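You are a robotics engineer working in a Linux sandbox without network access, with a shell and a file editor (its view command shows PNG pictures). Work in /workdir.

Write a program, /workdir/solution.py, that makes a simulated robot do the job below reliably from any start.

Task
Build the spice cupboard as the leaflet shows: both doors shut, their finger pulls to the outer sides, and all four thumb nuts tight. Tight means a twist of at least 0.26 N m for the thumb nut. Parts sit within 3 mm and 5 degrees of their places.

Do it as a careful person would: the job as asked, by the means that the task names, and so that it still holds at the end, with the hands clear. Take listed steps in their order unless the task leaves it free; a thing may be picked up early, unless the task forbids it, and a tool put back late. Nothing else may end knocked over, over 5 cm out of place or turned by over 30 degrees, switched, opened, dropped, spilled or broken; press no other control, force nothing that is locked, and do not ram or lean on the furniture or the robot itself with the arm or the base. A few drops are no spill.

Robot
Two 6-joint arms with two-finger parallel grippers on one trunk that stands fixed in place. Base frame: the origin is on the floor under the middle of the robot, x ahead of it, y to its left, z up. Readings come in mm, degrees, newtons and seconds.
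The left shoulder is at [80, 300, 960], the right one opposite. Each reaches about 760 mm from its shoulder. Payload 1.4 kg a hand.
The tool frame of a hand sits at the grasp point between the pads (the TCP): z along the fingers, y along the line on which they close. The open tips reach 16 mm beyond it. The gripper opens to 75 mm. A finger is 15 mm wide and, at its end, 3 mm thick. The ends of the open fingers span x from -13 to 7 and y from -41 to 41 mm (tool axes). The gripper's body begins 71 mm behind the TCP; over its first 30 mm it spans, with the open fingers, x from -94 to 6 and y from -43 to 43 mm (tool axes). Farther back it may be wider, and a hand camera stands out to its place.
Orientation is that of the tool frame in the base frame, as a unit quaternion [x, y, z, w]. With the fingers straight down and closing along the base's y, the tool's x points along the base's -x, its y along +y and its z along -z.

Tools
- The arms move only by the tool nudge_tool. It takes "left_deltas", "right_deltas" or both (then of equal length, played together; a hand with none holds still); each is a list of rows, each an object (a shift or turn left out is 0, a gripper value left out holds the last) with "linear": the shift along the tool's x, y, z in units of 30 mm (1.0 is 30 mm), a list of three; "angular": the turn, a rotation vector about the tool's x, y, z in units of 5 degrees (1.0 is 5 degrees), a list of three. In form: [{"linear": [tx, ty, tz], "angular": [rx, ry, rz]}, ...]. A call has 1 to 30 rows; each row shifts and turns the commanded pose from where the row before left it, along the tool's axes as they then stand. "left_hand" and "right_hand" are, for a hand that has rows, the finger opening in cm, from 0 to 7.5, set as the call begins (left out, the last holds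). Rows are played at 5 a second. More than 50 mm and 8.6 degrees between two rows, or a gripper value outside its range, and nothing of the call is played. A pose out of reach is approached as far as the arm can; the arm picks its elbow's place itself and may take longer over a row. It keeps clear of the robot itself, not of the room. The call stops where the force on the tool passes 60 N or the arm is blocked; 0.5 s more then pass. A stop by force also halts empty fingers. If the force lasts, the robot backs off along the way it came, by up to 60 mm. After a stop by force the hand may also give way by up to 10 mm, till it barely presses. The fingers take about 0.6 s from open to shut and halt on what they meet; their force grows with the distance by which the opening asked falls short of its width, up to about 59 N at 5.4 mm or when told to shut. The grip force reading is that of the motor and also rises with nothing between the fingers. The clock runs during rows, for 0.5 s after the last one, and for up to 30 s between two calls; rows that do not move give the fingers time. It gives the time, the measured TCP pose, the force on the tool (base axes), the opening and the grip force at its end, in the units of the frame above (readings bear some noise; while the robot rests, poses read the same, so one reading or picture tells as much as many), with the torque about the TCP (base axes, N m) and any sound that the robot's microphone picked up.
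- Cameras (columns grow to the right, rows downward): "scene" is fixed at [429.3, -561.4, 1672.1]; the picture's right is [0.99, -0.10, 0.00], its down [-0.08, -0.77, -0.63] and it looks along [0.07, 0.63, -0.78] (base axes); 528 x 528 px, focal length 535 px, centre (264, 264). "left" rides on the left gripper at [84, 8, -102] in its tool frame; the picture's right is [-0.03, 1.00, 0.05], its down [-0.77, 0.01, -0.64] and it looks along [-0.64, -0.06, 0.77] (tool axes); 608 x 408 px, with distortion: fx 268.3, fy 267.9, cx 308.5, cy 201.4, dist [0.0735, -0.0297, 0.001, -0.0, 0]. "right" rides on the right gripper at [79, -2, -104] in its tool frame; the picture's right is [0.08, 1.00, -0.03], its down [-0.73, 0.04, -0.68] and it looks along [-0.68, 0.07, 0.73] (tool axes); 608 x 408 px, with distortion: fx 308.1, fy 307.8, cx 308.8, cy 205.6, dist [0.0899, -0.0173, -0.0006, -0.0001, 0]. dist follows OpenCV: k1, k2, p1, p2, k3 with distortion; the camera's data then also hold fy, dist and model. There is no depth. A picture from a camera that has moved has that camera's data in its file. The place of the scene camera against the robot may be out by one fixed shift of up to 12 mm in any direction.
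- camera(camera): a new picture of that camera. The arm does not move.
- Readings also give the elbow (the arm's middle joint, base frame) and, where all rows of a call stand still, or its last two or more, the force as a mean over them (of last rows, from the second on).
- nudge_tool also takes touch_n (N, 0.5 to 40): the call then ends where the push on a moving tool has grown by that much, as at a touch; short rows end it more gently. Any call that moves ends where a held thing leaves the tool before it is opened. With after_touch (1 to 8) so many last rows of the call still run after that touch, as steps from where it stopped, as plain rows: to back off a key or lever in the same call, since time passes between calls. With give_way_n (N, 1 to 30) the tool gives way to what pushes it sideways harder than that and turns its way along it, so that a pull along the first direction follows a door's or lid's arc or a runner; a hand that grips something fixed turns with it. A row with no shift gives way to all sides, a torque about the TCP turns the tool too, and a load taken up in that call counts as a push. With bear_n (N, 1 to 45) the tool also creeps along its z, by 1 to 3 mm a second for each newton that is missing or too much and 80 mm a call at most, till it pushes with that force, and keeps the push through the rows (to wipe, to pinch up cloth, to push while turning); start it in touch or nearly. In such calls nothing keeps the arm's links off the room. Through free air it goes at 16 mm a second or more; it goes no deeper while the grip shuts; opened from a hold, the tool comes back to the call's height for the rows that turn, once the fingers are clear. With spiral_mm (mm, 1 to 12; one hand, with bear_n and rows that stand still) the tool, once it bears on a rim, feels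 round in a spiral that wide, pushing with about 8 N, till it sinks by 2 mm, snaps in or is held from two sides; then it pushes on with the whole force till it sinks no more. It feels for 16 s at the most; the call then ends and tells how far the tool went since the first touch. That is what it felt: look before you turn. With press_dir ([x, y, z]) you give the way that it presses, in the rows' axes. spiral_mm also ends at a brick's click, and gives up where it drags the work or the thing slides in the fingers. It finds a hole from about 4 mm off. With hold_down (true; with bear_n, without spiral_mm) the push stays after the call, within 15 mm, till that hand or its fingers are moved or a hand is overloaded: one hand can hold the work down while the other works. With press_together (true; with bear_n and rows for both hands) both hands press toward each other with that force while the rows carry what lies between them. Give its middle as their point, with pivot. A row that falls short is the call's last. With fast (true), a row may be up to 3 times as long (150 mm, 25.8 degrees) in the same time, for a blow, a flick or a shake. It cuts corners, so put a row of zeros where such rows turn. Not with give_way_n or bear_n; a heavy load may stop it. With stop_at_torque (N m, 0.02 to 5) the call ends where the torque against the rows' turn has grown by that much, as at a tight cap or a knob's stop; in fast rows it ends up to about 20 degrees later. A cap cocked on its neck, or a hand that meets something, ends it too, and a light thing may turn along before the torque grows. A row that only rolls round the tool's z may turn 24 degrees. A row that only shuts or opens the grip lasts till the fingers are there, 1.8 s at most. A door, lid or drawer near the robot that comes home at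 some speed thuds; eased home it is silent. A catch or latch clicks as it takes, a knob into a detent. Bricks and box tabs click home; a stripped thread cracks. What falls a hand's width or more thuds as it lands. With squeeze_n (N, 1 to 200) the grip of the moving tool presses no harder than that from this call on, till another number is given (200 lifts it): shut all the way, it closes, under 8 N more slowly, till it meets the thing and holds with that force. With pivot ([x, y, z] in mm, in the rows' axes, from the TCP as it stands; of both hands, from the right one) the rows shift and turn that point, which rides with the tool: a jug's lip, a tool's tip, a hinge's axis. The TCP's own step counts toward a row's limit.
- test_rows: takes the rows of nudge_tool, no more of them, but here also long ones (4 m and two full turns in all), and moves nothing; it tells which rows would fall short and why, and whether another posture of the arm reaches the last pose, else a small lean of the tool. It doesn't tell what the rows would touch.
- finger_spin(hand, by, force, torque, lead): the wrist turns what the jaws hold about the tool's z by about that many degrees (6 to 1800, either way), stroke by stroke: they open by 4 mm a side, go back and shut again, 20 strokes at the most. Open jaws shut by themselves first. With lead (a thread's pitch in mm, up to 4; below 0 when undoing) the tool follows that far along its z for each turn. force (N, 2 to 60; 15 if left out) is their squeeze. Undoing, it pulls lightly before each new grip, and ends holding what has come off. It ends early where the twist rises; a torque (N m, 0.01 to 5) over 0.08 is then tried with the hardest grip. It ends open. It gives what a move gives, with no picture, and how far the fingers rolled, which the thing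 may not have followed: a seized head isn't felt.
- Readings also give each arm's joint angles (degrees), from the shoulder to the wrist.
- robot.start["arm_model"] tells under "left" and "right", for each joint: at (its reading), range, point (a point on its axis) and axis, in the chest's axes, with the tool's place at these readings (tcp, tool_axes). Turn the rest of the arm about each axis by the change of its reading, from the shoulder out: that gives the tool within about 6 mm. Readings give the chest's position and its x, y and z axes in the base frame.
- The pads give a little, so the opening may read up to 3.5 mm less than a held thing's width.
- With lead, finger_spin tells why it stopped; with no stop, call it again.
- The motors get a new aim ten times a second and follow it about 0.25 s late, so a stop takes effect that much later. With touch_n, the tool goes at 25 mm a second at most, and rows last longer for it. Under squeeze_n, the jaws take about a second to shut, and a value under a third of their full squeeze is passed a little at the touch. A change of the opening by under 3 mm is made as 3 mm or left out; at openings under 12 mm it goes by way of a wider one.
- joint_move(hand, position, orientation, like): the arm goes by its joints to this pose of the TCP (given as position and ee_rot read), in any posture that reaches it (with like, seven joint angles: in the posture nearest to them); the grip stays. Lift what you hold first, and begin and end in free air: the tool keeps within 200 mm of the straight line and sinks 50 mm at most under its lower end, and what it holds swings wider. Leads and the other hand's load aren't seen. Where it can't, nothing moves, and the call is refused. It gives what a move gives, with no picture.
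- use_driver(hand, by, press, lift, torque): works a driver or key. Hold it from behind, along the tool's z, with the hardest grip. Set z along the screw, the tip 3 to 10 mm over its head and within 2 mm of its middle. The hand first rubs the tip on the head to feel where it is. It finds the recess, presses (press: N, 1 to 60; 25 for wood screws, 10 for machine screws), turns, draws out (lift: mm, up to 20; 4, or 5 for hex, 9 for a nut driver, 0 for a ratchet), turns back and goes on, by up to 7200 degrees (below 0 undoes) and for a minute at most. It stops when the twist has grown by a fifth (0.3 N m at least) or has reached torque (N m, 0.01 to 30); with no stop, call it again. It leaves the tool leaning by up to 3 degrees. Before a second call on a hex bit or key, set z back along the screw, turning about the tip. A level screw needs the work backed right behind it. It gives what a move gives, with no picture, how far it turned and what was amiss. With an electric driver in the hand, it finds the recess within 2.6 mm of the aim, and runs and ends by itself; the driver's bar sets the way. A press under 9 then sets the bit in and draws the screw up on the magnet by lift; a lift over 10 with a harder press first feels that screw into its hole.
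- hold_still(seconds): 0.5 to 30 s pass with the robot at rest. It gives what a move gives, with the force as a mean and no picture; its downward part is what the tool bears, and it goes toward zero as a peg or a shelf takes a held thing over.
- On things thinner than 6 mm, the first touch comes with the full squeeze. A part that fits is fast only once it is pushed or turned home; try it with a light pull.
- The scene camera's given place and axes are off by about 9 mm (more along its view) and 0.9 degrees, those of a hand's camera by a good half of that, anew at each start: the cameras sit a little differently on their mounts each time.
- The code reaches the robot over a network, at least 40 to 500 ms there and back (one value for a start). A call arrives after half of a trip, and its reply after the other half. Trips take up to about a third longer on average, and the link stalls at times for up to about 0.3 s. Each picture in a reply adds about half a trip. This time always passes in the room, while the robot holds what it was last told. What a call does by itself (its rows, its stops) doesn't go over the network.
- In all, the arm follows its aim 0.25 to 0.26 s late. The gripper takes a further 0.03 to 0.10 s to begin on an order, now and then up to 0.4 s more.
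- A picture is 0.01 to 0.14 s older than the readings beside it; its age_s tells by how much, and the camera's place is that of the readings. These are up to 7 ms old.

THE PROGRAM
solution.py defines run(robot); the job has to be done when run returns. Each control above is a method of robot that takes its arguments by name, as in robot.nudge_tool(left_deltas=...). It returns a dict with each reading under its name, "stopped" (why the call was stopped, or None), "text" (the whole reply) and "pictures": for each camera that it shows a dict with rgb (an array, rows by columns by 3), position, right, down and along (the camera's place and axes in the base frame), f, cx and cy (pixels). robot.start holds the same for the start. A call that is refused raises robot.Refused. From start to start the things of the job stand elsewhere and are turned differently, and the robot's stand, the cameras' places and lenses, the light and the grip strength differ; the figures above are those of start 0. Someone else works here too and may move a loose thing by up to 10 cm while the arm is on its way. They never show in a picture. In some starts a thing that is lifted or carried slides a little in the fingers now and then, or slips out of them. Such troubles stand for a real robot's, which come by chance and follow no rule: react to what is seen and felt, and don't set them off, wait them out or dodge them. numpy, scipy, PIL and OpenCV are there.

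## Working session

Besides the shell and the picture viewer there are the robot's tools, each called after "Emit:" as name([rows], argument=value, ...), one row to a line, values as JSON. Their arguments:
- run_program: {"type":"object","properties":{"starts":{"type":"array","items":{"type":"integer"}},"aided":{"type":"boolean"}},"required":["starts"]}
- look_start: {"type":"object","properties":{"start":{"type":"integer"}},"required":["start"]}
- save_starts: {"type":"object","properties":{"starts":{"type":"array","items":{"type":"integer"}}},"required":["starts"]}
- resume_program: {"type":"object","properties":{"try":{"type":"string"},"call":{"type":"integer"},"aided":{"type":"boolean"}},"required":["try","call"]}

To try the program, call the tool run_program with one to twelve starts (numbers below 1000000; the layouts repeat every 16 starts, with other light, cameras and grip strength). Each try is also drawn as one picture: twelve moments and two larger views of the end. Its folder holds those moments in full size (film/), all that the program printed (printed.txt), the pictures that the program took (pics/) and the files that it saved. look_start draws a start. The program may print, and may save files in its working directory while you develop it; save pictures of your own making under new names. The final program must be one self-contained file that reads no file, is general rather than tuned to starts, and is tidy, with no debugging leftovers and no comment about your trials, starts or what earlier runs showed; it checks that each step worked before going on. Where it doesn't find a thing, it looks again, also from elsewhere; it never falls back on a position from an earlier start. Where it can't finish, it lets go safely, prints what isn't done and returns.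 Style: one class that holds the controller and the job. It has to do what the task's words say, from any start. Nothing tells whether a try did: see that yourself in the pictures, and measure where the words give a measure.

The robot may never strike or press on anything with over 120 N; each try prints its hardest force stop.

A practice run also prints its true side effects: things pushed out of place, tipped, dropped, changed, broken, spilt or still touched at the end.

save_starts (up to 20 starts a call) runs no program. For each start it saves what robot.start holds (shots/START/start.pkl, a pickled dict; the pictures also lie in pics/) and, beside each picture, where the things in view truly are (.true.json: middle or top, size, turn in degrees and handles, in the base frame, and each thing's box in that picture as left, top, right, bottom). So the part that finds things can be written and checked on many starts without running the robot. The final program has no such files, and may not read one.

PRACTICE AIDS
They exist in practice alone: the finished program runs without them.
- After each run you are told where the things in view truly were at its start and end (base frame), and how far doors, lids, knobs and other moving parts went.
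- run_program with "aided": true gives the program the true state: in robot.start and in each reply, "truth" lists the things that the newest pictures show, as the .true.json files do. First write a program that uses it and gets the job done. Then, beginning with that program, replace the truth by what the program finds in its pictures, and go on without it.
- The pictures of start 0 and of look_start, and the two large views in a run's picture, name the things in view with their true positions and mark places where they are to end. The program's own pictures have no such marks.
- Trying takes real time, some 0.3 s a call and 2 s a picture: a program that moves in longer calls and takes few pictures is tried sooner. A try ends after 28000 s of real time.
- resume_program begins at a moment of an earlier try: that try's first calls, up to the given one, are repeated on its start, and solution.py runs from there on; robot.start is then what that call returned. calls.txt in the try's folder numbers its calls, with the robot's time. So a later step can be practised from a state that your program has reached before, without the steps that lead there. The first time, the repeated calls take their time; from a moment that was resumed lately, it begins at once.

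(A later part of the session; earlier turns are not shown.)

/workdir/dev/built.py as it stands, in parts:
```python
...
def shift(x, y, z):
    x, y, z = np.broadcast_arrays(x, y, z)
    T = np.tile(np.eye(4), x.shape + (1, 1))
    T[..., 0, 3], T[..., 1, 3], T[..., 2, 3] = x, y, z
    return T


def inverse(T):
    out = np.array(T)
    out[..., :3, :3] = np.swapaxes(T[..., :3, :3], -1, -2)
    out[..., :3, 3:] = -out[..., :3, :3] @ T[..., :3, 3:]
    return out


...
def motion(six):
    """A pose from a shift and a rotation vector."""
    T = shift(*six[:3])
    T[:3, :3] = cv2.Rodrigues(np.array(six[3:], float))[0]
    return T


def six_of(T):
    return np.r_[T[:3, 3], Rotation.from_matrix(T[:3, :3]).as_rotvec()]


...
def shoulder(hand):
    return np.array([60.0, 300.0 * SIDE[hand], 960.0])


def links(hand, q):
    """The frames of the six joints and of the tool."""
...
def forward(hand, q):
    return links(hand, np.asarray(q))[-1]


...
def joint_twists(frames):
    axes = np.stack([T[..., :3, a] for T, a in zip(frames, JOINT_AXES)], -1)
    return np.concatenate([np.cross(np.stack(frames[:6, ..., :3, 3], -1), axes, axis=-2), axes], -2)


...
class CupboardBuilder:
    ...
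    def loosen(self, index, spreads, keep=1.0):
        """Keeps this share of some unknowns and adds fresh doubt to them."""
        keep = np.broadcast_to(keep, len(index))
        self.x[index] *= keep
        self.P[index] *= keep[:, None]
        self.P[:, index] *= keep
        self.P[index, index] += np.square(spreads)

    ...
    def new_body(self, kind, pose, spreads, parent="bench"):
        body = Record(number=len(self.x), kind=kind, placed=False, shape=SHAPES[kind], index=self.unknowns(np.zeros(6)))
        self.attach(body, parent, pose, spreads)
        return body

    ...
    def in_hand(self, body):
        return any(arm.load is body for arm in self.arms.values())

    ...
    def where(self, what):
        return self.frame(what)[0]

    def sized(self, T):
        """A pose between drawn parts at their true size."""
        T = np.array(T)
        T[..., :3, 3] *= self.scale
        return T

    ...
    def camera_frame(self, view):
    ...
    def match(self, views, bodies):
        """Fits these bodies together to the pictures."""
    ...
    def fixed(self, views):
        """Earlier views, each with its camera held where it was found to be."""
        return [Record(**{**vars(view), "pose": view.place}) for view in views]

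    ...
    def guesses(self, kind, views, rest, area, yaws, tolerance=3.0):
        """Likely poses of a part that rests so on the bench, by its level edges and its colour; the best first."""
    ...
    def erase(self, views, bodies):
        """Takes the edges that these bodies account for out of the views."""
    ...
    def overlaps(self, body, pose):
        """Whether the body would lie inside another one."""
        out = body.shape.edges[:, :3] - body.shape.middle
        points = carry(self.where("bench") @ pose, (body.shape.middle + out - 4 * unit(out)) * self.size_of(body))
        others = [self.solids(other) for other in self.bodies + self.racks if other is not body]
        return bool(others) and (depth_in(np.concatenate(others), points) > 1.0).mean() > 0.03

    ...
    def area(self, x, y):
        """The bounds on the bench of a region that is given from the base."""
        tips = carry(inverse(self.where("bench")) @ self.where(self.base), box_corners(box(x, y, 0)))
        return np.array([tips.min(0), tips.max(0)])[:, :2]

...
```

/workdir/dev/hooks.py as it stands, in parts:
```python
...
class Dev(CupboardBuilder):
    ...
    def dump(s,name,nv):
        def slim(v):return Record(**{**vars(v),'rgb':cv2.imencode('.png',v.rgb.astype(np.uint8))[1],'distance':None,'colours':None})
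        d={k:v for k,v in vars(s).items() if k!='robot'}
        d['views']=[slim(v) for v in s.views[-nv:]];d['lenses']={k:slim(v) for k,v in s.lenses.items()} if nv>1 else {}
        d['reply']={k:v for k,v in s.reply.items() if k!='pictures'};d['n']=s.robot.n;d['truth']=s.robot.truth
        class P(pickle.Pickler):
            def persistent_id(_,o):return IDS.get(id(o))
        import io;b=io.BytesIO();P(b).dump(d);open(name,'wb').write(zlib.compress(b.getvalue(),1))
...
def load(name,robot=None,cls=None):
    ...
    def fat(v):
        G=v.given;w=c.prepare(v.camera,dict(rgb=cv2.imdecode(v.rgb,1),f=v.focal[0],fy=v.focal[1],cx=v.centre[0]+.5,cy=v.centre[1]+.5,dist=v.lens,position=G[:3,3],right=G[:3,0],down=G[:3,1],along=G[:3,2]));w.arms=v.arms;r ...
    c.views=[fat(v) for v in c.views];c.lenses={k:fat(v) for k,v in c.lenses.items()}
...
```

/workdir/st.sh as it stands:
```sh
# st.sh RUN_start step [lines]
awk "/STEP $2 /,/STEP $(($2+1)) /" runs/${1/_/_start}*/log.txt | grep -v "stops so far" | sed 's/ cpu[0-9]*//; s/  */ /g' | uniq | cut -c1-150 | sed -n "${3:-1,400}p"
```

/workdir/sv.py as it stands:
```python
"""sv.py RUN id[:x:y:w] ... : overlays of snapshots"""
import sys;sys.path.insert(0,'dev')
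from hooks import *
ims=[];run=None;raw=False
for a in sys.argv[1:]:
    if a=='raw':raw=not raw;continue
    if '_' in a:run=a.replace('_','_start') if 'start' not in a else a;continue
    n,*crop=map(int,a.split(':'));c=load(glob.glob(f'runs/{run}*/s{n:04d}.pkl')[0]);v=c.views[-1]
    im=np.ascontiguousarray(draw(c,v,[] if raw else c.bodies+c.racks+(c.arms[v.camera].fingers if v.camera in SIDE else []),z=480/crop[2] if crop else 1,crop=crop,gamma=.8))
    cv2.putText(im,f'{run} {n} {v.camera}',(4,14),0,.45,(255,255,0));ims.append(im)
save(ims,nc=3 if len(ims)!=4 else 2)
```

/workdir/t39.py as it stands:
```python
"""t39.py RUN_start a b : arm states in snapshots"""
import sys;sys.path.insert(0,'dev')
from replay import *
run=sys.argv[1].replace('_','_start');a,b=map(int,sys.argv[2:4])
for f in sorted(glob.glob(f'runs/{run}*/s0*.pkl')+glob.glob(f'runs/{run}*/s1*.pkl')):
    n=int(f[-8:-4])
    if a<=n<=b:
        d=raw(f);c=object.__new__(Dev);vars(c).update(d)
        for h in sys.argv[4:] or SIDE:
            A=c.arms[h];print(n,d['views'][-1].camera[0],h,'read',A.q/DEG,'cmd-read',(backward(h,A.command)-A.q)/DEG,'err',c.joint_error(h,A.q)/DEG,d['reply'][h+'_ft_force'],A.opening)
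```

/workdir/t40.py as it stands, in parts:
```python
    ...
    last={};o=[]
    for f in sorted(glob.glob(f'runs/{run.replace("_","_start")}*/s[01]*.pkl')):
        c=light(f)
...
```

```bash
cd /workdir && cat t44.py | head -30; cat t48.py; cat t24.py; cat t45.py; cat dev/fake.py; python3 t44.py 2 3 10
```

```text
"""plan views"""
import sys;sys.path.insert(0,'dev')
from t24 import *
ims=[]
for n in map(int,sys.argv[1:]):
    c=world(n);im=np.full((330,480,3),255,np.uint8);px=lambda p:np.c_[(780-p[:,1])*.4,(1000-p[:,0])*.4].astype(np.int32)
    for h in SIDE:
        for r in (500,600,700,800):cv2.circle(im,tuple(px(shoulder(h)[None])[0]),int(r*.4),(220,220,220))
    for b in c.racks+c.bodies:
        for _,t in c.blocks(b):cv2.polylines(im,[cv2.convexHull(px(t))],True,{'track':(255,0,0),'rail':(0,150,0),'top':(0,0,255),'door':(255,0,255)}.get(b.kind,(0,0,0)))
    cv2.putText(im,str(n),(4,18),0,.6,(0,0,0));ims.append(im)
save(ims,nc=4)
from t45 import *
for n,i in ((3,7),(7,15)):
    c=upto(n,i);part=[b for b in c.bodies if b.kind==STEPS[i][0]][0];g=c.grasps(part);print(n,c.middle(part),c.bench,heading(c.where(part))/DEG);ob=c.obstacles(part.kind=='track' and part)
    for lean in np.array(spread(54,6))*DEG:
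        rows=np.flatnonzero((g.leans[:,0]<=lean/DEG+1)&(lean/DEG-13<=g.leans[:,1]))
        if not len(rows):continue
        T,op,bite=c.leaning(part,rows,lean);T=shift(0,0,2)@T
        q,room=c.reach('left',np.stack([T,T@shift(0,0,-45),shift(0,0,26)@T],1))
        for k in np.argsort(-room.min(1))[:2]:
          if room[k].min()>-6*DEG:
            who=min(c.bodies+c.racks,key=lambda b:c.clearance('left',q[k],op[k],c.blocks(b)).min()+99*(b is part and n==3)).kind
            print(round(lean/DEG),rows[k],g.width[rows[k]].round(),g.depth[rows[k]].round(),room[k]/DEG,(q[k,0]/DEG).round(),c.clearance('left',q[k],op[k],ob),who,c.clearance('left',q[k],op[k],ob[:1]).min().round(1))
"""planner feasibility over all layouts"""
import sys;sys.path.insert(0,'dev')
from hooks import *
TR=pickle.load(open('v/truths.pkl','rb'))
def world(n):
    c=load(f'v/w{n}.pkl');c.holds={};c.views=c.views[-1:]
    c.bodies=[b for b in c.bodies if b.kind!='track']
    for t in TR[n]:
        if t['name']=='double track' and not any(b.kind=='track' for b in c.bodies):c.bodies.append(c.new_body('track',shift(*t['centre'][:2],0)@turn(2,(t['yaw']+90)*DEG),[1]*6))
    nuts=[b for b in c.bodies if b.kind=='nut']
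    for i in range(4-len(nuts)):c.bodies.append(c.new_body('nut',nuts[0].pose,[1]*6))
    return c
def chain(c,p,place,on):
    hand,k,g=p.hand,p.k,c.grasps(p.part);s=hand[0]+('%+.0f'%(p.lean/DEG) if p.lean else '');tw=c.twins(p.part)
    for _ in range(6):
        cost,lean,end=c.placings(hand,p.part,place,tw@g.tools[k],np.full(len(tw),g.width[k]));j=cost.argmin()
        if g.fits[k] and cost[j]+g.cost[k]<on[hand][k]+.01:return s+'='*int(g.width[k]>50)+(' L%.0f'%(lean[j]/DEG) if lean[j] else '')+(' d%.0f'%end[j] if end[j] else '')
        P=g.pairs;k=np.where((P if hand=='left' else P.T)[k],on[OTHER[hand]],np.inf).argmin();hand=OTHER[hand];s+=hand[0]
if __name__=='__main__':
  only=[a for a in sys.argv[1:] if not a.isdigit()]
  for n in [int(a) for a in sys.argv[1:] if a.isdigit()]:
    c=world(n);out=[];t=time.time()
    for kind,place in STEPS:
        parts=[b for b in c.bodies if b.kind==kind and not b.placed];part=max(parts,key=lambda b:c.middle(b)[0])
        if not only or kind[:3] in only:
            on=c.prospects(part,place);p=c.best_pick(parts,on);part=p.part
            if p.cost<np.inf:out.append('%s:%s'%(kind[:3],chain(c,p,place,on)))
            else:
                g=c.grasps(part);out.append(kind[:3].upper()+':X('+''.join(h[0] for h in SIDE if any(np.isfinite(c.picks(h,b,g.cost>=0)[0]).any() for b in parts))+'>'+''.join(h[0] for h in SIDE if np.isfinite(c.placings(h,p.part,place,g.tools[g.fits],g.width[g.fits])[0]).any())+')')
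        part.placed=True;c.attach(part,c.base,c.sized(place),[.1]*6)
    print(n,'%.0fs'%(time.time()-t),'|'.join(out),flush=True)
import sys;sys.path.insert(0,'dev')
from t24 import *
def upto(n,i):
    c=world(n)
    for kind,place in STEPS[:i]:
        part=max([b for b in c.bodies if b.kind==kind and not b.placed],key=lambda b:c.middle(b)[0]);part.placed=True;c.attach(part,c.base,c.sized(place),[.1]*6)
    return c
if __name__=='__main__':
  for n,i in ((3,7),(7,15),(8,7)):
    c=upto(n,i);part=[b for b in c.bodies if b.kind==STEPS[i][0]][0];g=c.grasps(part);print(n,c.middle(part),c.bench);ob=c.obstacles(part.kind=='track' and part)
    for lean in np.array([-48,-42,-36,12,18,24,36,42,48,54])*DEG:
        rows=np.flatnonzero((g.leans[:,0]<=lean/DEG+1)&(lean/DEG-13<=g.leans[:,1]))
        if not len(rows):continue
        T,op,bite=c.leaning(part,rows,lean);T=shift(0,0,2)@T
        q,room=c.reach('left',np.stack([T,T@shift(0,0,-45),shift(0,0,26)@T],1));k=room.min(1).argmax()
        if room.min(1).max()>-10*DEG:print(round(lean/DEG),k,room[k]/DEG,q[k,0]/DEG,c.joint_error('left',q[k,0])/DEG,c.clearance('left',q[k],op[k],ob))
  c=upto(0,17);part=[b for b in c.bodies if b.kind=='nut' and not b.placed][0];g=c.grasps(part);n=len(HOLDS['nut'])
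  for h in SIDE:
    print(h,c.placings(h,part,STEPS[17][1],g.tools,g.width)[0].reshape(-1,n).min(0));print(c.picks(h,part,g.cost>=0)[0].reshape(-1,n).min(0))
  print(g.pairs.reshape(24,n,24,n).any((0,2)).astype(int))
"""kinematic stand-in for the robot, to catch slips in the code before a run"""
from hooks import *
class Fake:
    Refused=KeyError;start=None
    def __init__(s,c):
        s.c=c;s.t=0;s.T={h:forward(h,a.q) for h,a in c.arms.items()};s.g={h:a.opening for h,a in c.arms.items()};s.w=10;s.tq=0
        for h,a in c.arms.items():a.command=s.T[h]
    def nudge_tool(s,**k):
        r={'text':'','stopped':None};s.tq=(s.tq+.1)%1
        for h,sd in SIDE.items():
            for row in k.get(h+'_deltas',[]):
                assert np.linalg.norm(row['linear'])*30<50 and np.linalg.norm(row['angular'])*5<8.6,row
                s.T[h]=s.T[h]@motion(np.r_[np.array(row['linear'])*30,np.array(row['angular'])*5*DEG]);s.t+=.2
            if h+'_hand' in k:s.g[h]=k[h+'_hand']*10 or s.w
            q=backward(h,s.T[h])/DEG
            r.update({h+'_joint angles':[-sd*q[0],q[1],0,q[2],q[3],90+sd*q[4],sd*q[5]],h+'_position':s.T[h][:3,3].copy(),h+'_ee_rot':Rotation.from_matrix(s.T[h][:3,:3]).as_quat(),h+'_opening':s.g[h],h+'_ft_force':[0,0,0],h+'_ft_torque':[0,0,s.tq]})
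        s.t+=.7;r['time_s']=s.t;return r
def faked(c):
    f=Fake(c);c.robot=Link(f);c.dump=lambda *a:0;c.looks=0
    def look(*a):c.looks+=1;return True
    c.look=look;c.follow=lambda *a:True;c.unsure=lambda *a:.1;take=c.take
    def t(hand,part,k,*a):f.w=c.grasps(part).width[k]-.7;return take(hand,part,k,*a)
    c.take=t
    for v in c.views:v.place=np.eye(4)
    return c
```

View /workdir/v/a.png

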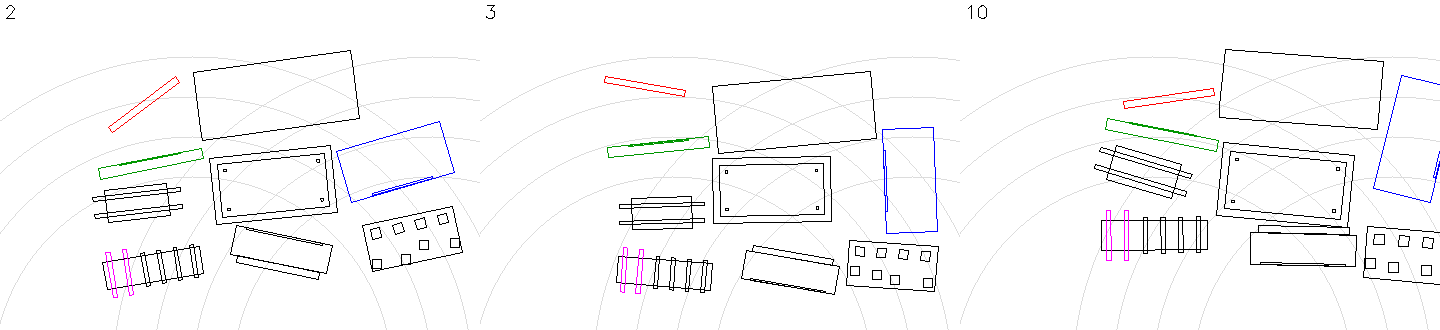

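```bash
cd /workdir && cat > t53.py <<'E'
import pickle,numpy as np
TR=pickle.load(open('v/truths.pkl','rb'))
for n in range(16):
    o={}
    for t in TR[n]:
        if 'track' in t['name'] or 'rail' in t['name']:o[t['name']]=(np.array(t['centre'][:2]).round().astype(int).tolist(),t['yaw'],round(np.hypot(t['centre'][0]-60,t['centre'][1]-300)))
    print(n,sorted(o.items()))
E
python3 t53.py; grep -h "PLAN track" runs/01[789]*/log.txt -m1 -H | sed 's/ cpu[0-9]*//' | cut -c1-100
```

```text
0 [('double track', ([559, 469], -82.0, 527)), ('hanging rail', ([714, 530], -132.0, 693))]
1 [('double track', ([600, 339], -90.0, 541)), ('hanging rail', ([641, 341], -91.0, 582))]
2 [('double track', ([738, 419], -53.0, 688)), ('hanging rail', ([590, 403], -79.0, 540))]
3 [('double track', ([783, 366], 80.0, 726)), ('hanging rail', ([632, 333], -84.0, 573))]
4 [('double track', ([522, 139], -173.0, 489)), ('hanging rail', ([732, 282], 47.0, 672))]
5 [('double track', ([375, 255], -71.0, 318)), ('hanging rail', ([583, 545], -21.0, 578))]
6 [('double track', ([595, 362], -85.0, 539)), ('hanging rail', ([653, 358], -85.0, 596))]
7 [('double track', ([663, 329], -113.0, 604)), ('hanging rail', ([785, 287], 109.0, 725))]
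8 [('double track', ([647, 297], -92.0, 587)), ('hanging rail', ([697, 215], -111.0, 643))]
9 [('double track', ([518, 365], -89.0, 463)), ('hanging rail', ([634, 406], -62.0, 584))]
10 [('double track', ([754, 257], -82.0, 695)), ('hanging rail', ([664, 274], -101.0, 605))]
11 [('double track', ([532, 524], -83.0, 522)), ('hanging rail', ([606, 507], -74.0, 584))]
12 [('double track', ([470, 527], -91.0, 469)), ('hanging rail', ([549, 555], 79.0, 551))]
13 [('double track', ([520, 395], -86.0, 470)), ('hanging rail', ([668, 434], 68.0, 623))]
14 [('double track', ([445, 610], -77.0, 494)), ('hanging rail', ([578, 625], 79.0, 612))]
15 [('double track', ([512, 427], -79.0, 470)), ('hanging rail', ([575, 420], 96.0, 529))]
runs/018_start65/log.txt:[363 826s] PLAN track left 3.0943335782729062 156 6.0
runs/018_start69/log.txt:[317 762s] PLAN track left 8.400887728287822 147 0.0
runs/018_start75/log.txt:[410 1078s] PLAN track left 3.3731484531911495 60 -6.0
runs/018_start76/log.txt:[350 938s] PLAN track left 3.641683309795583 211 0.0
runs/018_start77/log.txt:[296 656s] PLAN track left 3.4347105305635712 71 0.0
runs/018_start78/log.txt:[308 699s] PLAN track left 3.5833889197372404 60 0.0
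runs/019_start80/log.txt:[321 809s] PLAN track left 3.8301530316124963 222 0.0
runs/019_start81/log.txt:[309 724s] PLAN track left inf 0 0.0
runs/019_start82/log.txt:[322 831s] PLAN track left 15.652797748289933 313 42.0
runs/019_start83/log.txt:[416 1076s] PLAN track left 18.323131544417414 131 48.0
runs/019_start87/log.txt:[395 1033s] PLAN track left 5.311497194366686 55 12.0
runs/019_start88/log.txt:[299 675s] PLAN track left 11.591118860147109 272 -18.0
runs/019_start90/log.txt:[298 855s] PLAN track left 15.52062482910136 318 42.0
runs/019_start95/log.txt:[303 772s] PLAN track left 2.5186789502143485 181 0.0
```

```bash
cd /workdir && grep -n "locate nut\|locate full post\|STEP 1[6-9]\|TROUBLE" runs/019_start80/log.txt | sed 's/ cpu[0-9]*//; s/  */ /g' | cut -c1-90 | head -50; python3 - <<'E'
import pickle,numpy as np
TR=pickle.load(open('v/truths.pkl','rb'))
for n in range(16):
    b=[t for t in TR[n] if t['name']=='post board']
    if not b:print(n,'none');continue
    b=b[0];a=np.radians(b['yaw']);R=np.array([[np.cos(a),np.sin(a)],[-np.sin(a),np.cos(a)]])
    print(n,b['centre'],b['yaw'],sorted({tuple((R@(np.array(t['centre'][:2])-b['centre'][:2])).round().astype(int).tolist()+[t['centre'][2]-b['centre'][2]]) for t in TR[n] if 'nut' in t['name']}))
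E
```

```text
24:[39 53s] locate full post rack 0.72/0.81 [ 478. -183. 2.]
25:[39 53s] locate full post rack 0.62/0.69 [ 538. -166. 2.]
36:[39 53s] locate nut 0.42/0.23 [ 753. -423. 21.]
37:[39 53s] locate nut 0.39/0.20 [ 566. -163. 21.]
38:[39 53s] locate nut 0.45/0.27 [ 757. -422. 22.]
39:[39 53s] locate nut 0.38/0.24 [ 575. -211. 21.]
40:[39 53s] locate nut 0.41/0.30 [ 757. -422. 22.]
41:[39 53s] locate nut 0.38/0.25 [ 575. -211. 21.]
42:[39 53s] locate nut 0.43/0.19 [ 754. -423. 21.]
43:[39 53s] locate nut 0.38/0.22 [ 566. -163. 21.]
790:[841 2024s] STEP 16 nut
794:[848 2038s] locate nut 0.48/0.24 [ 732. -377. 21.]
795:[848 2038s] locate nut 0.33/0.23 [ 724. -276. -0.]
799:[854 2046s] locate nut 0.45/0.29 [482. -98. 21.]
800:[854 2046s] locate nut 0.45/0.21 [412. -52. 0.]
804:[861 2059s] locate nut 0.41/0.27 [474. -78. 22.]
805:[861 2059s] locate nut 0.39/0.25 [478. 247. 1.]
809:[867 2068s] locate nut 0.37/0.21 [414. -70. 21.]
810:[867 2068s] locate nut 0.35/0.24 [489. 230. 0.]
814:[873 2076s] locate nut 0.31/0.16 [787. 574. 22.]
815:[873 2076s] locate nut 0.30/0.13 [766. 647. 21.]
819:[879 2084s] locate nut 0.44/0.26 [415. 433. 0.]
820:[879 2084s] locate nut 0.41/0.16 [408. 455. -0.]
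824:[885 2096s] locate nut 0.37/0.21 [845. 405. 21.]
825:[885 2096s] locate nut 0.31/0.17 [832. 488. 21.]
826:[885 2096s] TROUBLE no nut was found
833:[898 2114s] locate nut 0.40/0.21 [ 713. -392. 22.]
834:[898 2114s] locate nut 0.40/0.26 [480. -92. 21.]
838:[905 2126s] locate nut 0.49/0.30 [475. -77. 22.]
839:[905 2126s] locate nut 0.41/0.20 [411. -78. 22.]
843:[911 2135s] locate nut 0.40/0.24 [507. 154. -0.]
844:[911 2135s] locate nut 0.39/0.23 [492. 217. 0.]
848:[917 2145s] locate nut 0.30/0.16 [775. 658. 22.]
849:[917 2145s] locate nut 0.28/0.13 [789. 571. 21.]
853:[923 2152s] locate nut 0.51/0.27 [466. 265. 21.]
854:[923 2152s] locate nut 0.46/0.33 [478. 250. -0.]
858:[929 2163s] locate nut 0.43/0.26 [853. 418. -0.]
859:[929 2163s] locate nut 0.40/0.21 [851. 432. -0.]
860:[929 2163s] TROUBLE no nut was found
864:[936 2175s] locate nut 0.30/0.21 [631. -11. 22.]
865:[936 2175s] locate nut 0.24/0.16 [ 721. -277. -1.]
869:[942 2183s] locate nut 0.52/0.24 [409. -50. -0.]
870:[942 2183s] locate nut 0.33/0.17 [ 712. -406. 22.]
874:[949 2194s] locate nut 0.48/0.25 [493. 182. -0.]
875:[949 2194s] locate nut 0.43/0.25 [476. -77. 21.]
879:[955 2202s] locate nut 0.44/0.22 [501. 180. -0.]
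880:[955 2202s] locate nut 0.43/0.21 [485. 240. 0.]
884:[961 2212s] locate nut 0.30/0.17 [414. 428. 0.]
885:[961 2212s] locate nut 0.26/0.13 [478. 270. 22.]
889:[967 2220s] locate nut 0.46/0.34 [480. 243. -0.]
0 none
1 none
2 none
3 none
4 none
5 none
6 [428.0, -262.0, 737.0] -95.0 [(-96, -40, 18.0)]
7 none
8 none
9 none
10 none
11 none
12 none
13 none
14 none
15 none
```

```bash
cd /workdir && sed -n '791,803p' runs/019_start80/log.txt | grep look | cut -c1-60; python3 sv.py raw 019_80 850 852 854 857 859 861
```

```text
[844 2032s cpu220] look right  1.00/215 0.67/113
[846 2034s cpu220] look right  0.96/215 0.75/1626
[848 2038s cpu221] look right  0.91/215 0.00/0X
[850 2042s cpu221] look right  1.00/215 0.70/2302
[852 2044s cpu221] look right  1.00/215 0.00/0X
[854 2046s cpu221] look right  1.00/215 0.76/874
[857 2054s cpu222] look left  0.97/157 0.84/1826
[859 2056s cpu222] look left  0.95/157 0.80/3268
[861 2059s cpu222] look left  0.97/157 0.80/2122
```

View /workdir/v/a.png

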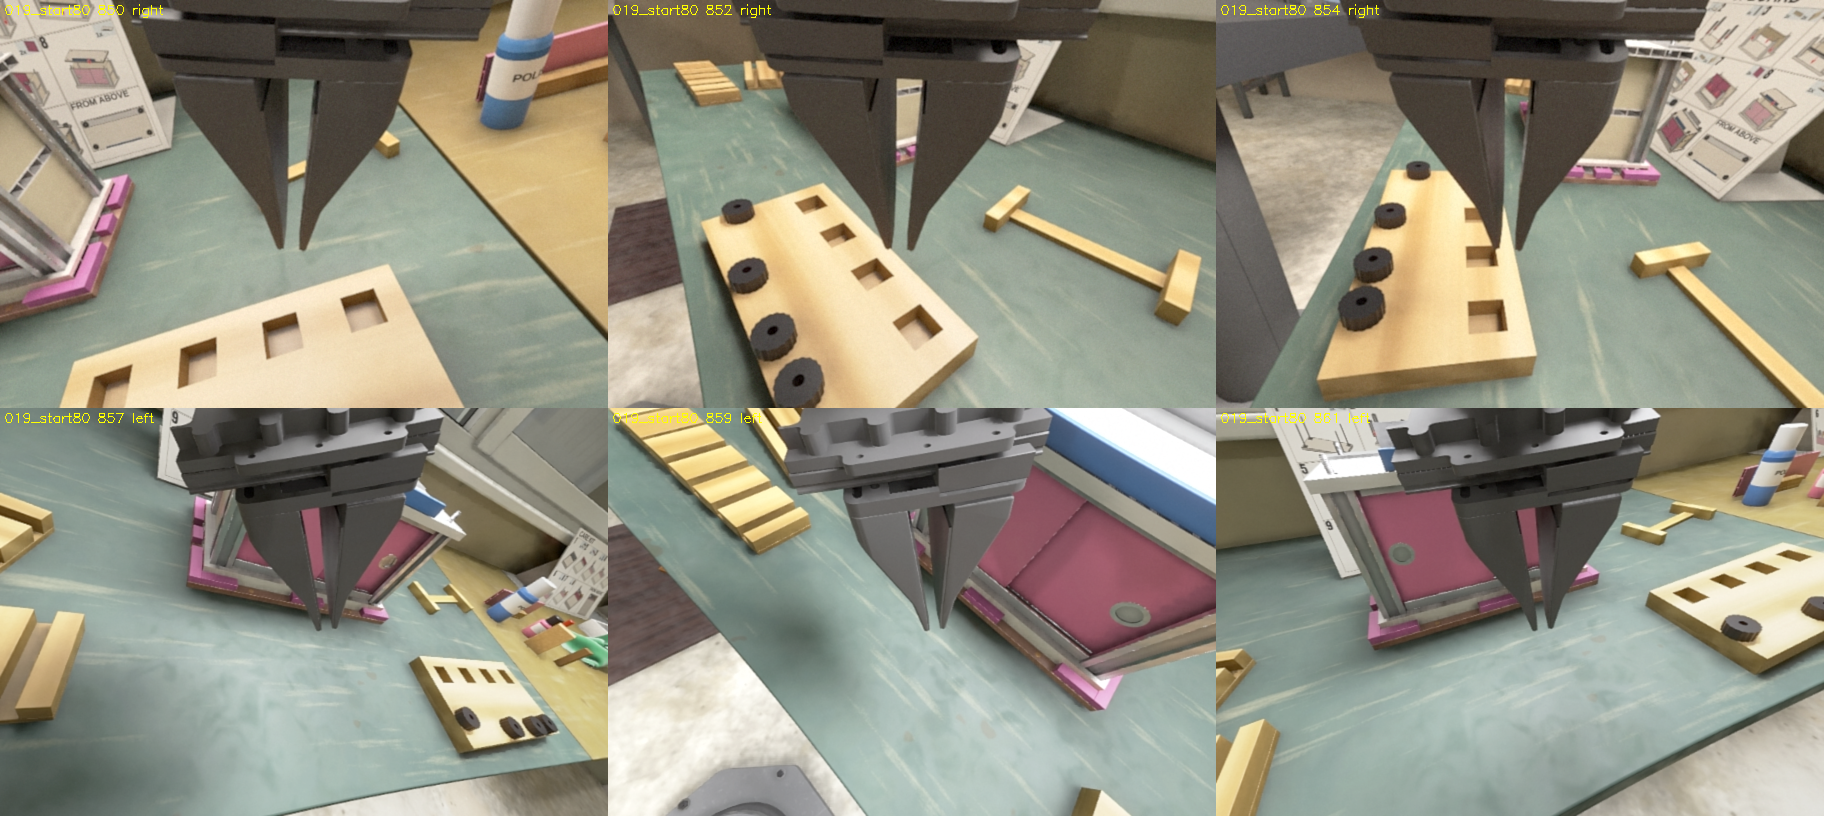

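```bash
cd /workdir && cat dev/ed.py dev/replay.py t34.py par.sh; cat > t54.py <<'E'
from t40 import *
c=load(glob.glob('runs/019_start80*/c00[34]*.pkl')[0])
r=[b for b in c.racks if b.kind=='post rack'][0];print(six_of(inverse(c.where('bench'))@c.where(r))/[1,1,1,DEG,DEG,DEG],c.scale,c.bench)
views=c.fixed(c.views);c.erase(views,c.bodies+c.racks)
G=c.guesses('nut',views,c.sized(shift(0,0,22)),c.area(*REGIONS['nut']),[0.],2.5)
b=c.new_body('nut',np.eye(4),np.ones(6))
for s,T in G[:6]:print(s,T[:3,3],c.overlaps(b,T))
E
python3 t54.py
```

```text
import glob
def sub(a,b,count=1):
    hits=[(p,open(p).read()) for p in sorted(glob.glob('/workdir/src/*.py'))]
    n=sum(s.count(a) for p,s in hits)
    assert n==count,(n,a)
    for p,s in hits:
        if a in s:open(p,'w').write(s.replace(a,b))
def put(name,text):
    """replace a method (text may be empty)"""
    import re
    for p in sorted(glob.glob('/workdir/src/*.py')):
        s=open(p).read();m=re.search(r'(    @\w+\n)?    def %s\(.*?(?=\n    def |\n    @|\n    # ---|\n\ndef |\Z)'%name,s,re.S)
        if m:
            open(p,'w').write(s[:m.start()]+(text.strip('\n')+'\n'+s[m.end():] if text else s[m.end()+1:]));return
    raise KeyError(name)
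from hooks import *
import json,io
def raw(f):
    class U(pickle.Unpickler):
        def persistent_load(_,k):return k
    return U(io.BytesIO(zlib.decompress(open(f,'rb').read()))).load()
def pic(f):return dict(json.load(open(f[:-3]+'json')),rgb=cv2.imread(f)[...,::-1])
def shots(run):
    for f in sorted(glob.glob(f'/workdir/runs/{run}/s*.pkl')):
        d=raw(f);v=d['views'][-1];G=v.given;yield d['n'],d['reply'],v.camera,dict(rgb=cv2.imdecode(v.rgb,1),f=v.focal[0],fy=v.focal[1],cx=v.centre[0]+.5,cy=v.centre[1]+.5,dist=v.lens,position=G[:3,3],right=G[:3,0],down=G[:3,1],along=G[:3,2]),d['truth']
def resurvey(run,quiet=True):
    S=shots(run);st=dict(raw(f'/workdir/runs/{run}/s0001.pkl')['reply'],pictures={h:pic(f'/workdir/runs/{run}/pics/000_{h}.png') for h in SIDE})
    R=Record(start=st,Refused=KeyError);c=Dev(Link(R));c.dump=lambda *a:0
    if quiet:c.say=lambda *a:0
    def look(cam=None,focus=None):
        n,r,cam,p,t=next(S);c.read(r);R.camera=lambda camera:dict(pictures={cam:p},truth=t);c.robot.n=n-1;return Dev.look(c,cam,focus)
    c.look=look;c.travel=c.park=lambda *a:0;c.look_over=lambda h,*a,**k:look();c.survey();return c
def plain(c):
    for k in('look','travel','park','look_over','say','dump'):vars(c).pop(k,None)
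    return c
"""survey replay vs truth; saves worlds v/w{n}.pkl"""
import sys;sys.path.insert(0,'dev')
from replay import *
TR=pickle.load(open('v/truths.pkl','rb'))
RUNS={0:'011_start48',1:'011_start49',2:'010_start50',3:'016_start51',4:'010_start52',5:'011_start53',6:'016_start54',7:'010_start55',8:'017_start56',9:'017_start57',10:'017_start58',11:'017_start59',12:'016_start60',13:'016_start61',14:'017_start62',15:'017_start63'}
def check(c,n):
    o=[]
    for t in TR[n]:
        k=KIND.get(t['name'])
        if not k:continue
        d=[c.middle(b)-t['centre'] for b in c.bodies if b.kind==k]
        d=min(d,key=np.linalg.norm) if d else None
        if d is None:o.append(k+':none')
        elif np.linalg.norm(d)>3:o.append(k[:5]+str(d.round().astype(int).tolist()).replace(' ',''))
    return o+['nuts %d'%sum(b.kind=='nut' for b in c.bodies),'racks %d'%len(c.racks)]
if __name__=='__main__':
  for n in map(int,sys.argv[1:]):
    t=time.process_time()
    try:c=plain(resurvey(RUNS[n]))
    except Exception as e:print(n,'FAIL',repr(e));continue
    c.dump(f'v/w{n}.pkl',26);print(n,'%.0fs'%(time.process_time()-t),*check(c,n),flush=True)
s=$1;shift
(python $s "$@" 0 1 2 3 4 5 6 7 > v/o1 2>&1 &  python $s "$@" 8 9 10 11 12 13 14 15 > v/o2 2>&1; wait); cat v/o1 v/o2
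[ 477.95 -183.18    2.9    -0.18    0.13   16.19] 0.9722221755336459 730.7870963812128Traceback (most recent call last):
  File "/workdir/t54.py", line 4, in <module>
    views=c.fixed(c.views);c.erase(views,c.bodies+c.racks)
  File "/workdir/dev/built.py", line 907, in fixed
    return [Record(**{**vars(view), "pose": view.place}) for view in views]
                                            ^^^^^^^^^^
AttributeError: 'types.SimpleNamespace' object has no attribute 'place'
```

```bash
cd /workdir && sed -i 's/w.arms=v.arms;return w/w.arms=v.arms;w.place=getattr(v,"place",None);return w/' dev/hooks.py && sh st.sh 019_95 19 | awk '/SCREW/,0' | cut -c1-125 | head -48; grep -h "ENTRY" runs/019_start{87,95}/log.txt | grep nut | sed 's/ cpu[0-9]*//; s/  */ /g' | cut -c1-110
```

```text
[1102 2873s] SCREW right 180.0 10.000000000000012
[1105 2883s] look right nut 0.93/222 0.57/2547 * 0.94/167
[1107 2891s] settle [21.5 5.9 23.9] [-7.3 -3.1 -5.6] -> 1.48
[1110 2902s] settle [ 3.3 -2.7 21.8] [-5.9 -5.8 12.9] [-5.1 -4.3 11.8] -> 8.89
[1112 2914s] STROKE 0.0 [-0.07, 0.08, 0.08] [-3.3, -3.5, 13.4] [ 4.84 -5.1 -10.95 0.07 2.19 -1.31]
[1115 2926s] settle [10.5 22.4 12.5] -> 26.10
 ! 1117 None ["right hand out of reach, approached as far as the arm can: row 1 (row 1: the arm can't take that pose from thi
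[1118 2934s] TROUBLE a nut does not get tight
[1118 2934s] SCREW right 180.0 10.000000000000012
[1120 2936s] look right nut 0.90/222 0.53/2446 0.76/182
[1122 2944s] settle [12.5 6.4 14.8] [ 0. 0.4 -2.6] -> 0.63
[1125 2955s] settle [ 2.4 -3.1 22.2] [-7.5 -7. 13. ] [-6.1 -5.6 12.2] -> 10.16
[1128 2962s] TROUBLE a nut does not get tight
[1128 2962s] SCREW right 180.0 10.000000000000012
[1130 2964s] look right nut 0.96/222 0.48/2680 * 0.71/165
[1132 2972s] settle [18.2 4. 18.3] [-0.1 -0.3 5. ] -> 2.97
[1135 2983s] settle [-0.8 -4.6 21.3] [-6.1 -6.4 12.9] [-5.4 -5.6 12.1] -> 9.73
[1138 2990s] TROUBLE a nut does not get tight
[1138 2990s] SCREW right 180.0 10.000000000000012
[1140 2991s] look right nut 0.97/222 0.66/3980 0.55/161
[1142 2999s] settle [ 24. -34.1 -7.8] [0.1 3.1 0.2] -> 3.05
[1145 3010s] settle [ 4.2 -1.5 22.9] [-1.3 -1.6 -1.6] [-0.5 0.5 3.6] -> 1.22
[1147 3017s] STROKE 26.2 [-0.08, 0.01, 0.07] [3.3, 1.6, 1.9] [-0.14 0.23 0.4 -0.12 -0.29 -0.38]
[1149 3024s] settle -> 3.02
[1151 3032s] STROKE 26.3 [-0.08, 0.07, 0.05] [-0.6, -0.8, 0.2] [ 2.3 -0.28 2.28 -0.04 0.13 -0.46]
[1153 3039s] settle -> 0.99
[1155 3047s] STROKE 26.3 [0.04, -0.05, 0.06] [6.1, 2.2, 3.2] [ 1.38 0.24 -0.02 -0.07 -0.14 -0.63]
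[1157 3054s] settle -> 2.97
[1159 3061s] STROKE 26.3 [0.0, 0.08, 0.09] [7.0, 3.5, 2.6] [ 2.2 0.03 1.52 -0.05 -0.1 -0.67]
[1161 3068s] settle -> 2.19
[1163 3076s] STROKE 26.3 [-0.1, 0.08, 0.09] [-0.2, -0.1, 0.3] [ 1.22 -0.47 0.57 -0.24 -0.28 -0.48]
[1165 3083s] settle -> 1.79
[1167 3090s] STROKE 26.5 [-0.11, 0.01, 0.05] [2.0, 2.1, 1.0] [ 0.96 -0.11 1.13 -0.11 -0.09 -0.74]
[1169 3097s] settle -> 2.69
[1171 3105s] STROKE 26.5 [-0.06, 0.11, 0.05] [0.0, -0.2, -0.7] [ 2.13 -0.23 2.42 -0.02 0.09 -0.58]
[1173 3112s] settle -> 2.53
[1175 3119s] STROKE 26.5 [0.01, -0.05, 0.06] [6.0, 2.2, 2.2] [ 1.07 -0.18 1.52 -0.31 -0.32 -0.89]
[1177 3126s] settle -> 1.50
[1179 3134s] STROKE 26.2 [0.02, 0.1, 0.07] [-2.9, -2.4, 0.3] [ 2.33 -1.05 3.36 0.12 0.1 -1.29]
[1181 3141s] settle -> 2.50
[1183 3149s] STROKE 26.0 [-0.12, 0.1, 0.08] [1.0, 0.6, 1.3] [ 2.03 -0.85 3.53 0.17 0.12 -0.57]
[1185 3156s] settle -> 2.15
[1187 3164s] STROKE 26.5 [0.05, -0.06, 0.24] [2.0, 0.8, 1.2] [ 2.67 -0.61 1.75 -0.46 0.21 -1.95]
[1189 3170s] settle -> 1.38
[1191 3177s] settle [ 1.1 -0.3 -1.2] [-1. -0.3 -2.2] -> 1.41
[1193 3180s] TWIST 2.5 -0.6924208546393681 [-0.17, 0.31, 0.22] [3.3, 1.7, 2.9] 0.2261399205957258
[1194 3181s] TWIST 5.0 -2.8150749851894834 [0.1, -0.33, 0.19] [-0.1, 0.5, 0.3] 0.19015059787185667
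[1195 3182s] TWIST 7.5 -4.913849945222315 [-0.32, 0.54, 0.34] [3.6, 1.8, 2.7] 0.34768924928040357
[968 2506s] REPORT ENTRY 0 2.4 nut [ 1.2 -4.06 6.07 -0.29 -1.18 -0.58] F [-2.4, 0.9, 0.9] open 24.0
[974 2517s] REPORT ENTRY 1 7.2 nut [-1.13 -1.36 1.23 -0.14 -0.23 -0.19] F [5.9, -0.3, 1.5] open 24.0
[1149 2951s] REPORT ENTRY 0 2.4 nut [ 3.5 -0.64 6.04 0.63 -1.05 -0.4 ] F [-1.4, 0.3, 0.0] open 24.1
[1159 2975s] REPORT ENTRY 1 2.7 nut [ 1.7 -0.6 5.74 0.33 -0.84 -0.3 ] F [-0.8, 0.9, 0.6] open 24.1
[1166 2992s] REPORT ENTRY 2 2.2 nut [ 2.95 -0.25 6.2 0.29 -0.53 -0.33] F [4.0, -0.1, 1.9] open 24.1
[1172 3003s] REPORT ENTRY 3 7.5 nut [-0.15 -0.41 0.95 -0.07 0.05 -0.4 ] F [1.5, -0.9, 3.1] open 24.1
[1341 3403s] REPORT ENTRY 0 1.4 nut [ 1.89 -0.74 10.05 0.34 -0.42 -0.37] F [-1.3, -1.4, -0.2] open 24.1
[1347 3417s] REPORT ENTRY 1 2.3 nut [ 3.36 1.35 9.16 0.99 -0.74 -0.47] F [0.8, 0.9, 1.8] open 24.1
[1354 3430s] REPORT ENTRY 2 2.6 nut [ 3.76 0.51 8.85 0.82 -0.6 -0.31] F [-1.4, -0.7, 0.0] open 24.1
[1364 3456s] REPORT ENTRY 3 2.5 nut [ 1.36 -1.33 8.99 0.44 -0.6 -0.46] F [-1.8, -0.4, -0.4] open 24.1
[1374 3476s] REPORT ENTRY 4 5.8 nut [ 1.68 -0.21 5.7 0.5 0.09 -0.19] F [0.3, 0.6, 0.1] open 24.0
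[1512 3842s] REPORT ENTRY 0 10.4 nut [-0.31 -0.99 1.11 -0.06 0.08 -0.43] F [-2.7, -0.5, -1.4] open 24.0
[709 1845s] REPORT ENTRY 0 8.9 nut [-0.34 -0.51 -0.05 0.06 -0.16 -0.29] F [3.0, 0.2, 1.6] open 26.0
[826 2163s] REPORT ENTRY 0 2.4 nut [ 5.05 -0.99 6.5 0.49 -1.27 -0.31] F [1.9, 0.7, 1.2] open 25.8
[833 2180s] REPORT ENTRY 1 2.0 nut [ 3.33 0.23 6.87 0.74 -1.01 -0.43] F [2.1, 0.9, 1.4] open 25.8
[846 2206s] REPORT ENTRY 2 2.3 nut [ 3.62 -1. 6.58 0.39 -1.14 -0.29] F [-2.5, -0.6, -0.3] open 25.8
[856 2231s] REPORT ENTRY 3 8.4 nut [-1.22 -1.45 0.42 0.09 0.16 -0.06] F [-5.3, -2.4, -4.1] open 25.6
[994 2568s] REPORT ENTRY 0 6.0 nut [ 1.11 -0.75 6.08 0.33 -0.1 -0.33] F [-1.0, -0.7, -1.2] open 25.9
[1088 2848s] REPORT ENTRY 0 11.7 nut [-0.03 -0.23 0.39 -0.26 -0.03 -0.64] F [0.9, 0.4, -1.0] open 26.0
```

```bash
cd /workdir && python3 sv.py 019_95 1105 1120 1140; python3 t39.py 019_95 1100 1141 right | sed 's/  */ /g'
```

```text
1100 l right read [19.86 30.87 68.48 59.6 27.22 3.69] cmd-read [ 0.08 0.01 -0. -0.02 -0.02 -0.05] err [-0.57 4.36 -6.03 6.66 -0.38 0.97] [2.2, 0.2, 0.0] 6.2
1102 r right read [10.8 31.96 77.25 51.92 51.61 19.62] cmd-read [-0.01 0.03 0.05 -0.02 0.07 0.01] err [-0.29 4.28 -6.11 6.88 -0.44 0.77] [-1.3, 0.9, -0.2] 6.2
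1105 r right read [32.61 46.68 39.67 82.5 11.08 87.08] cmd-read [-0.02 0.15 -0.25 0.19 -0.01 0.05] err [-0.8 4.96 -7.75 7.36 -0.59 0.7 ] [-8.0, -5.4, -4.8] 36.1
1120 r right read [32.52 46.42 42.08 82.51 12.41 86.96] cmd-read [-0.04 0.07 -0.2 0.16 0.1 0.04] err [-0.79 4.97 -7.73 7.39 -0.68 0.74] [1.2, 0.9, -1.5] 36.0
1130 r right read [33.22 46.66 40.94 82.55 9.58 87.62] cmd-read [-0.02 0.16 -0.22 0.17 0.03 -0.01] err [-0.82 4.99 -7.71 7.44 -0.66 0.74] [-5.7, -4.3, -4.1] 36.0
1140 r right read [30.71 47.57 45.68 82.14 4.52 88.08] cmd-read [-0.1 0.12 -0.21 0.23 0.17 -0.07] err [-0.77 4.95 -7.68 7.44 -0.45 0.67] [-4.2, -4.2, -3.3] 36.0
```

View /workdir/v/a.png

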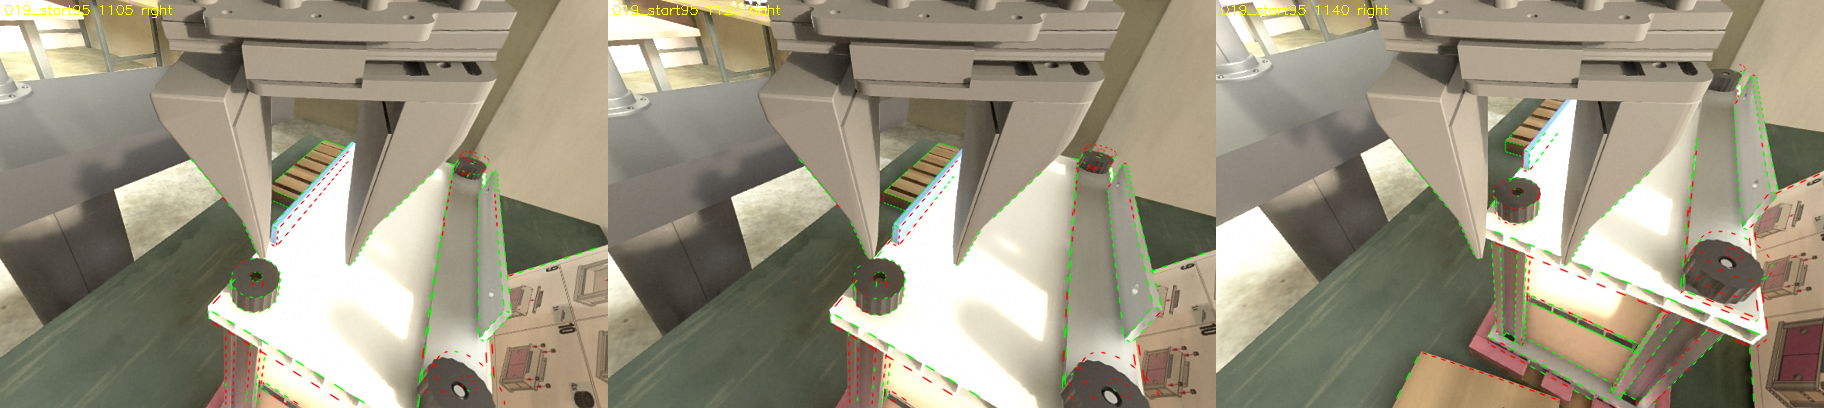

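```bash
cd /workdir && cat > t55.py <<'E'
"""free camera poses against the cupboard"""
from t40 import *
for run in sys.argv[1:]:
    out=[]
    for f in sorted(glob.glob(f'runs/{run.replace("_","_start")}*/s[01]*.pkl'))[22:]:
        c=load(f);v=c.views[-1];h=v.camera
        if h=='scene':continue
        A=c.arms[h];c.P=c.P*0;c.loosen(A.mount,[3,3,3]+[.6*DEG]*3)
        fit=c.match([v],[b for b in c.bodies if b.placed and b.kind!='nut' and not c.in_hand(b)])
        if fit.extent<900 or fit.quality<.66:continue
        est=c.camera_frame(v)[0];c.x=fit.x;T=c.camera_frame(v)[0];B=c.where(c.base)
        out.append(dict(n=c.n,h=h,q=A.q,drift=A.drift,T=T,est=est,B=B,scale=c.scale,P=fit.P[np.ix_(A.mount,A.mount)],cam=A.camera,load=A.load and A.load.kind,x=c.x[A.errors],qual=fit.quality))
    pickle.dump(out,open(f'v/free_{run}.pkl','wb'));print(run,len(out),flush=True)
E
(timeout 560 python3 t55.py 019_87 019_80 & timeout 560 python3 t55.py 019_95 018_69; wait)
```

```text
019_95 211
019_87 266
019_80 233
018_69 204
```

```bash
cd /workdir && cat > t56.py <<'E'
from t40 import *
def tool(h,q,drift,x,var):
    frames=shift(*-shoulder(h))@links(h,q);J=joint_twists(frames);w=frames[-1]@[-CRANK,0,-105,1]
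    lever=J[...,4,:]*w[...,:1]-J[...,3,:]*w[...,1:2]-J[...,2,:]
    e=x[:6]+lever/[1,500,400,150,100,50]*x[6:12]+np.clip(lever/5-drift,-1,1)*x[12:18];t=x[18:24]
    kind,lim,damp=var
    if kind=='cart':return shift(*shoulder(h))@motion(t)@shift(*-shoulder(h))@forward(h,q+e)
    d=0*q
    for it in range(1 if kind==0 else 8):
        J=joint_twists(shift(*-shoulder(h))@links(h,q+kind*d));W=np.swapaxes(J,-1,-2)*np.repeat([1e-6,.1],3)
        n=np.linalg.solve(W@J+damp*np.eye(6),W)@t;n=n/np.maximum(1,np.abs(n).max(-1,keepdims=True)/(lim*DEG));d=n if kind==0 else .4*d+.6*n
    return forward(h,q+e+d)
def data(run,h):
    D=[d for d in pickle.load(open(f'v/free_{run}.pkl','rb')) if d['h']==h];B=D[-1]['B']
    q=np.array([d['q'] for d in D]);dr=np.array([d['drift'] for d in D]);T=np.array([B@inverse(d['B'])@d['T'] for d in D]);cam=D[0]['cam']
    L=[]
    for d in D:
        f=links(h,d['q']);J=joint_twists(inverse(f[-1]@cam)@f)*WOBBLE;L.append(np.linalg.inv(np.linalg.cholesky(3*d['P']+J@J.T+np.diag([.1]*3+[0]*3))))
    return D,q,dr,T,cam,np.array(L)
def fit(h,dat,var,tool=tool):
    D,q,dr,T,cam,L=dat
    sd=np.r_[OFFSET,.3*SAG,.4*PLAY,TRIM,3.5,3.5,8,[.35*DEG]*3];x0=np.r_[np.zeros(6),SAG,PLAY,np.zeros(12)]
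    def res(z):
        x=x0+sd*z;E=inverse(tool(h,q,dr,x,var)@cam@motion(x[24:]))@T
        return np.r_[(L@np.c_[E[:,:3,3],Rotation.from_matrix(E[:,:3,:3]).as_rotvec()][...,None]).ravel(),z]
    r=least_squares(res,(np.r_[D[-1]['x'][6:],np.zeros(6)]-x0)/(sd+1e-12)*(sd>0),loss='soft_l1',f_scale=2,max_nfev=25);x=x0+sd*r.x
    return r.cost,x,(T@inverse(cam@motion(x[24:])))[:,:3,3]-tool(h,q,dr,x,var)[:,:3,3]
if __name__=='__main__':
 V=[(0,8,1e-6),(0,5,1e-6),(0,12,1e-6),(0,30,1e-6),(.5,8,1e-6),(.5,30,1e-6),(1,8,1e-6),(1,12,1e-6),(0,30,1e-4),(0,30,4e-4),('cart',0,0)];print(V)
 for run in ('019_87','019_95','019_80','018_69'):
  for h in SIDE:
    dat=data(run,h);F=[fit(h,dat,v) for v in V];print(run,h,len(dat[0]),[round(f[0]) for f in F],F[0][1][18:21].round(1),flush=True)
E
python3 t56.py
```

```text
[(0, 8, 1e-06), (0, 5, 1e-06), (0, 12, 1e-06), (0, 30, 1e-06), (0.5, 8, 1e-06), (0.5, 30, 1e-06), (1, 8, 1e-06), (1, 12, 1e-06), (0, 30, 0.0001), (0, 30, 0.0004), ('cart', 0, 0)]
019_87 left 129 [400, 397, 463, 664, 397, 435, 405, 418, 404, 424, 431] [-6.9 -3.6 -1.6]
019_87 right 137 [247, 251, 247, 247, 249, 250, 258, 259, 248, 251, 250] [ 6.3 -0.1 -2.1]
019_95 left 104 [281, 281, 281, 281, 282, 282, 283, 283, 281, 282, 282] [ 2.7  1.8 -1. ]
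019_95 right 107 [271, 463, 334, 334, 279, 403, 308, 390, 328, 316, 388] [18.2 -1.  -3.4]
019_80 left 130 [187, 187, 187, 187, 187, 187, 187, 187, 187, 188, 186] [-0.3  1.8 -1.3]
019_80 right 103 [242, 242, 242, 242, 242, 242, 242, 242, 241, 240, 243] [-2.1 -0.9  1.8]
018_69 left 137 [542, 551, 542, 542, 543, 543, 550, 551, 543, 548, 544] [ 7.1 -1.8 -0.3]
018_69 right 67 [229, 229, 229, 229, 229, 229, 229, 229, 229, 230, 231] [ 6.2 -1.4 -0.8]
```

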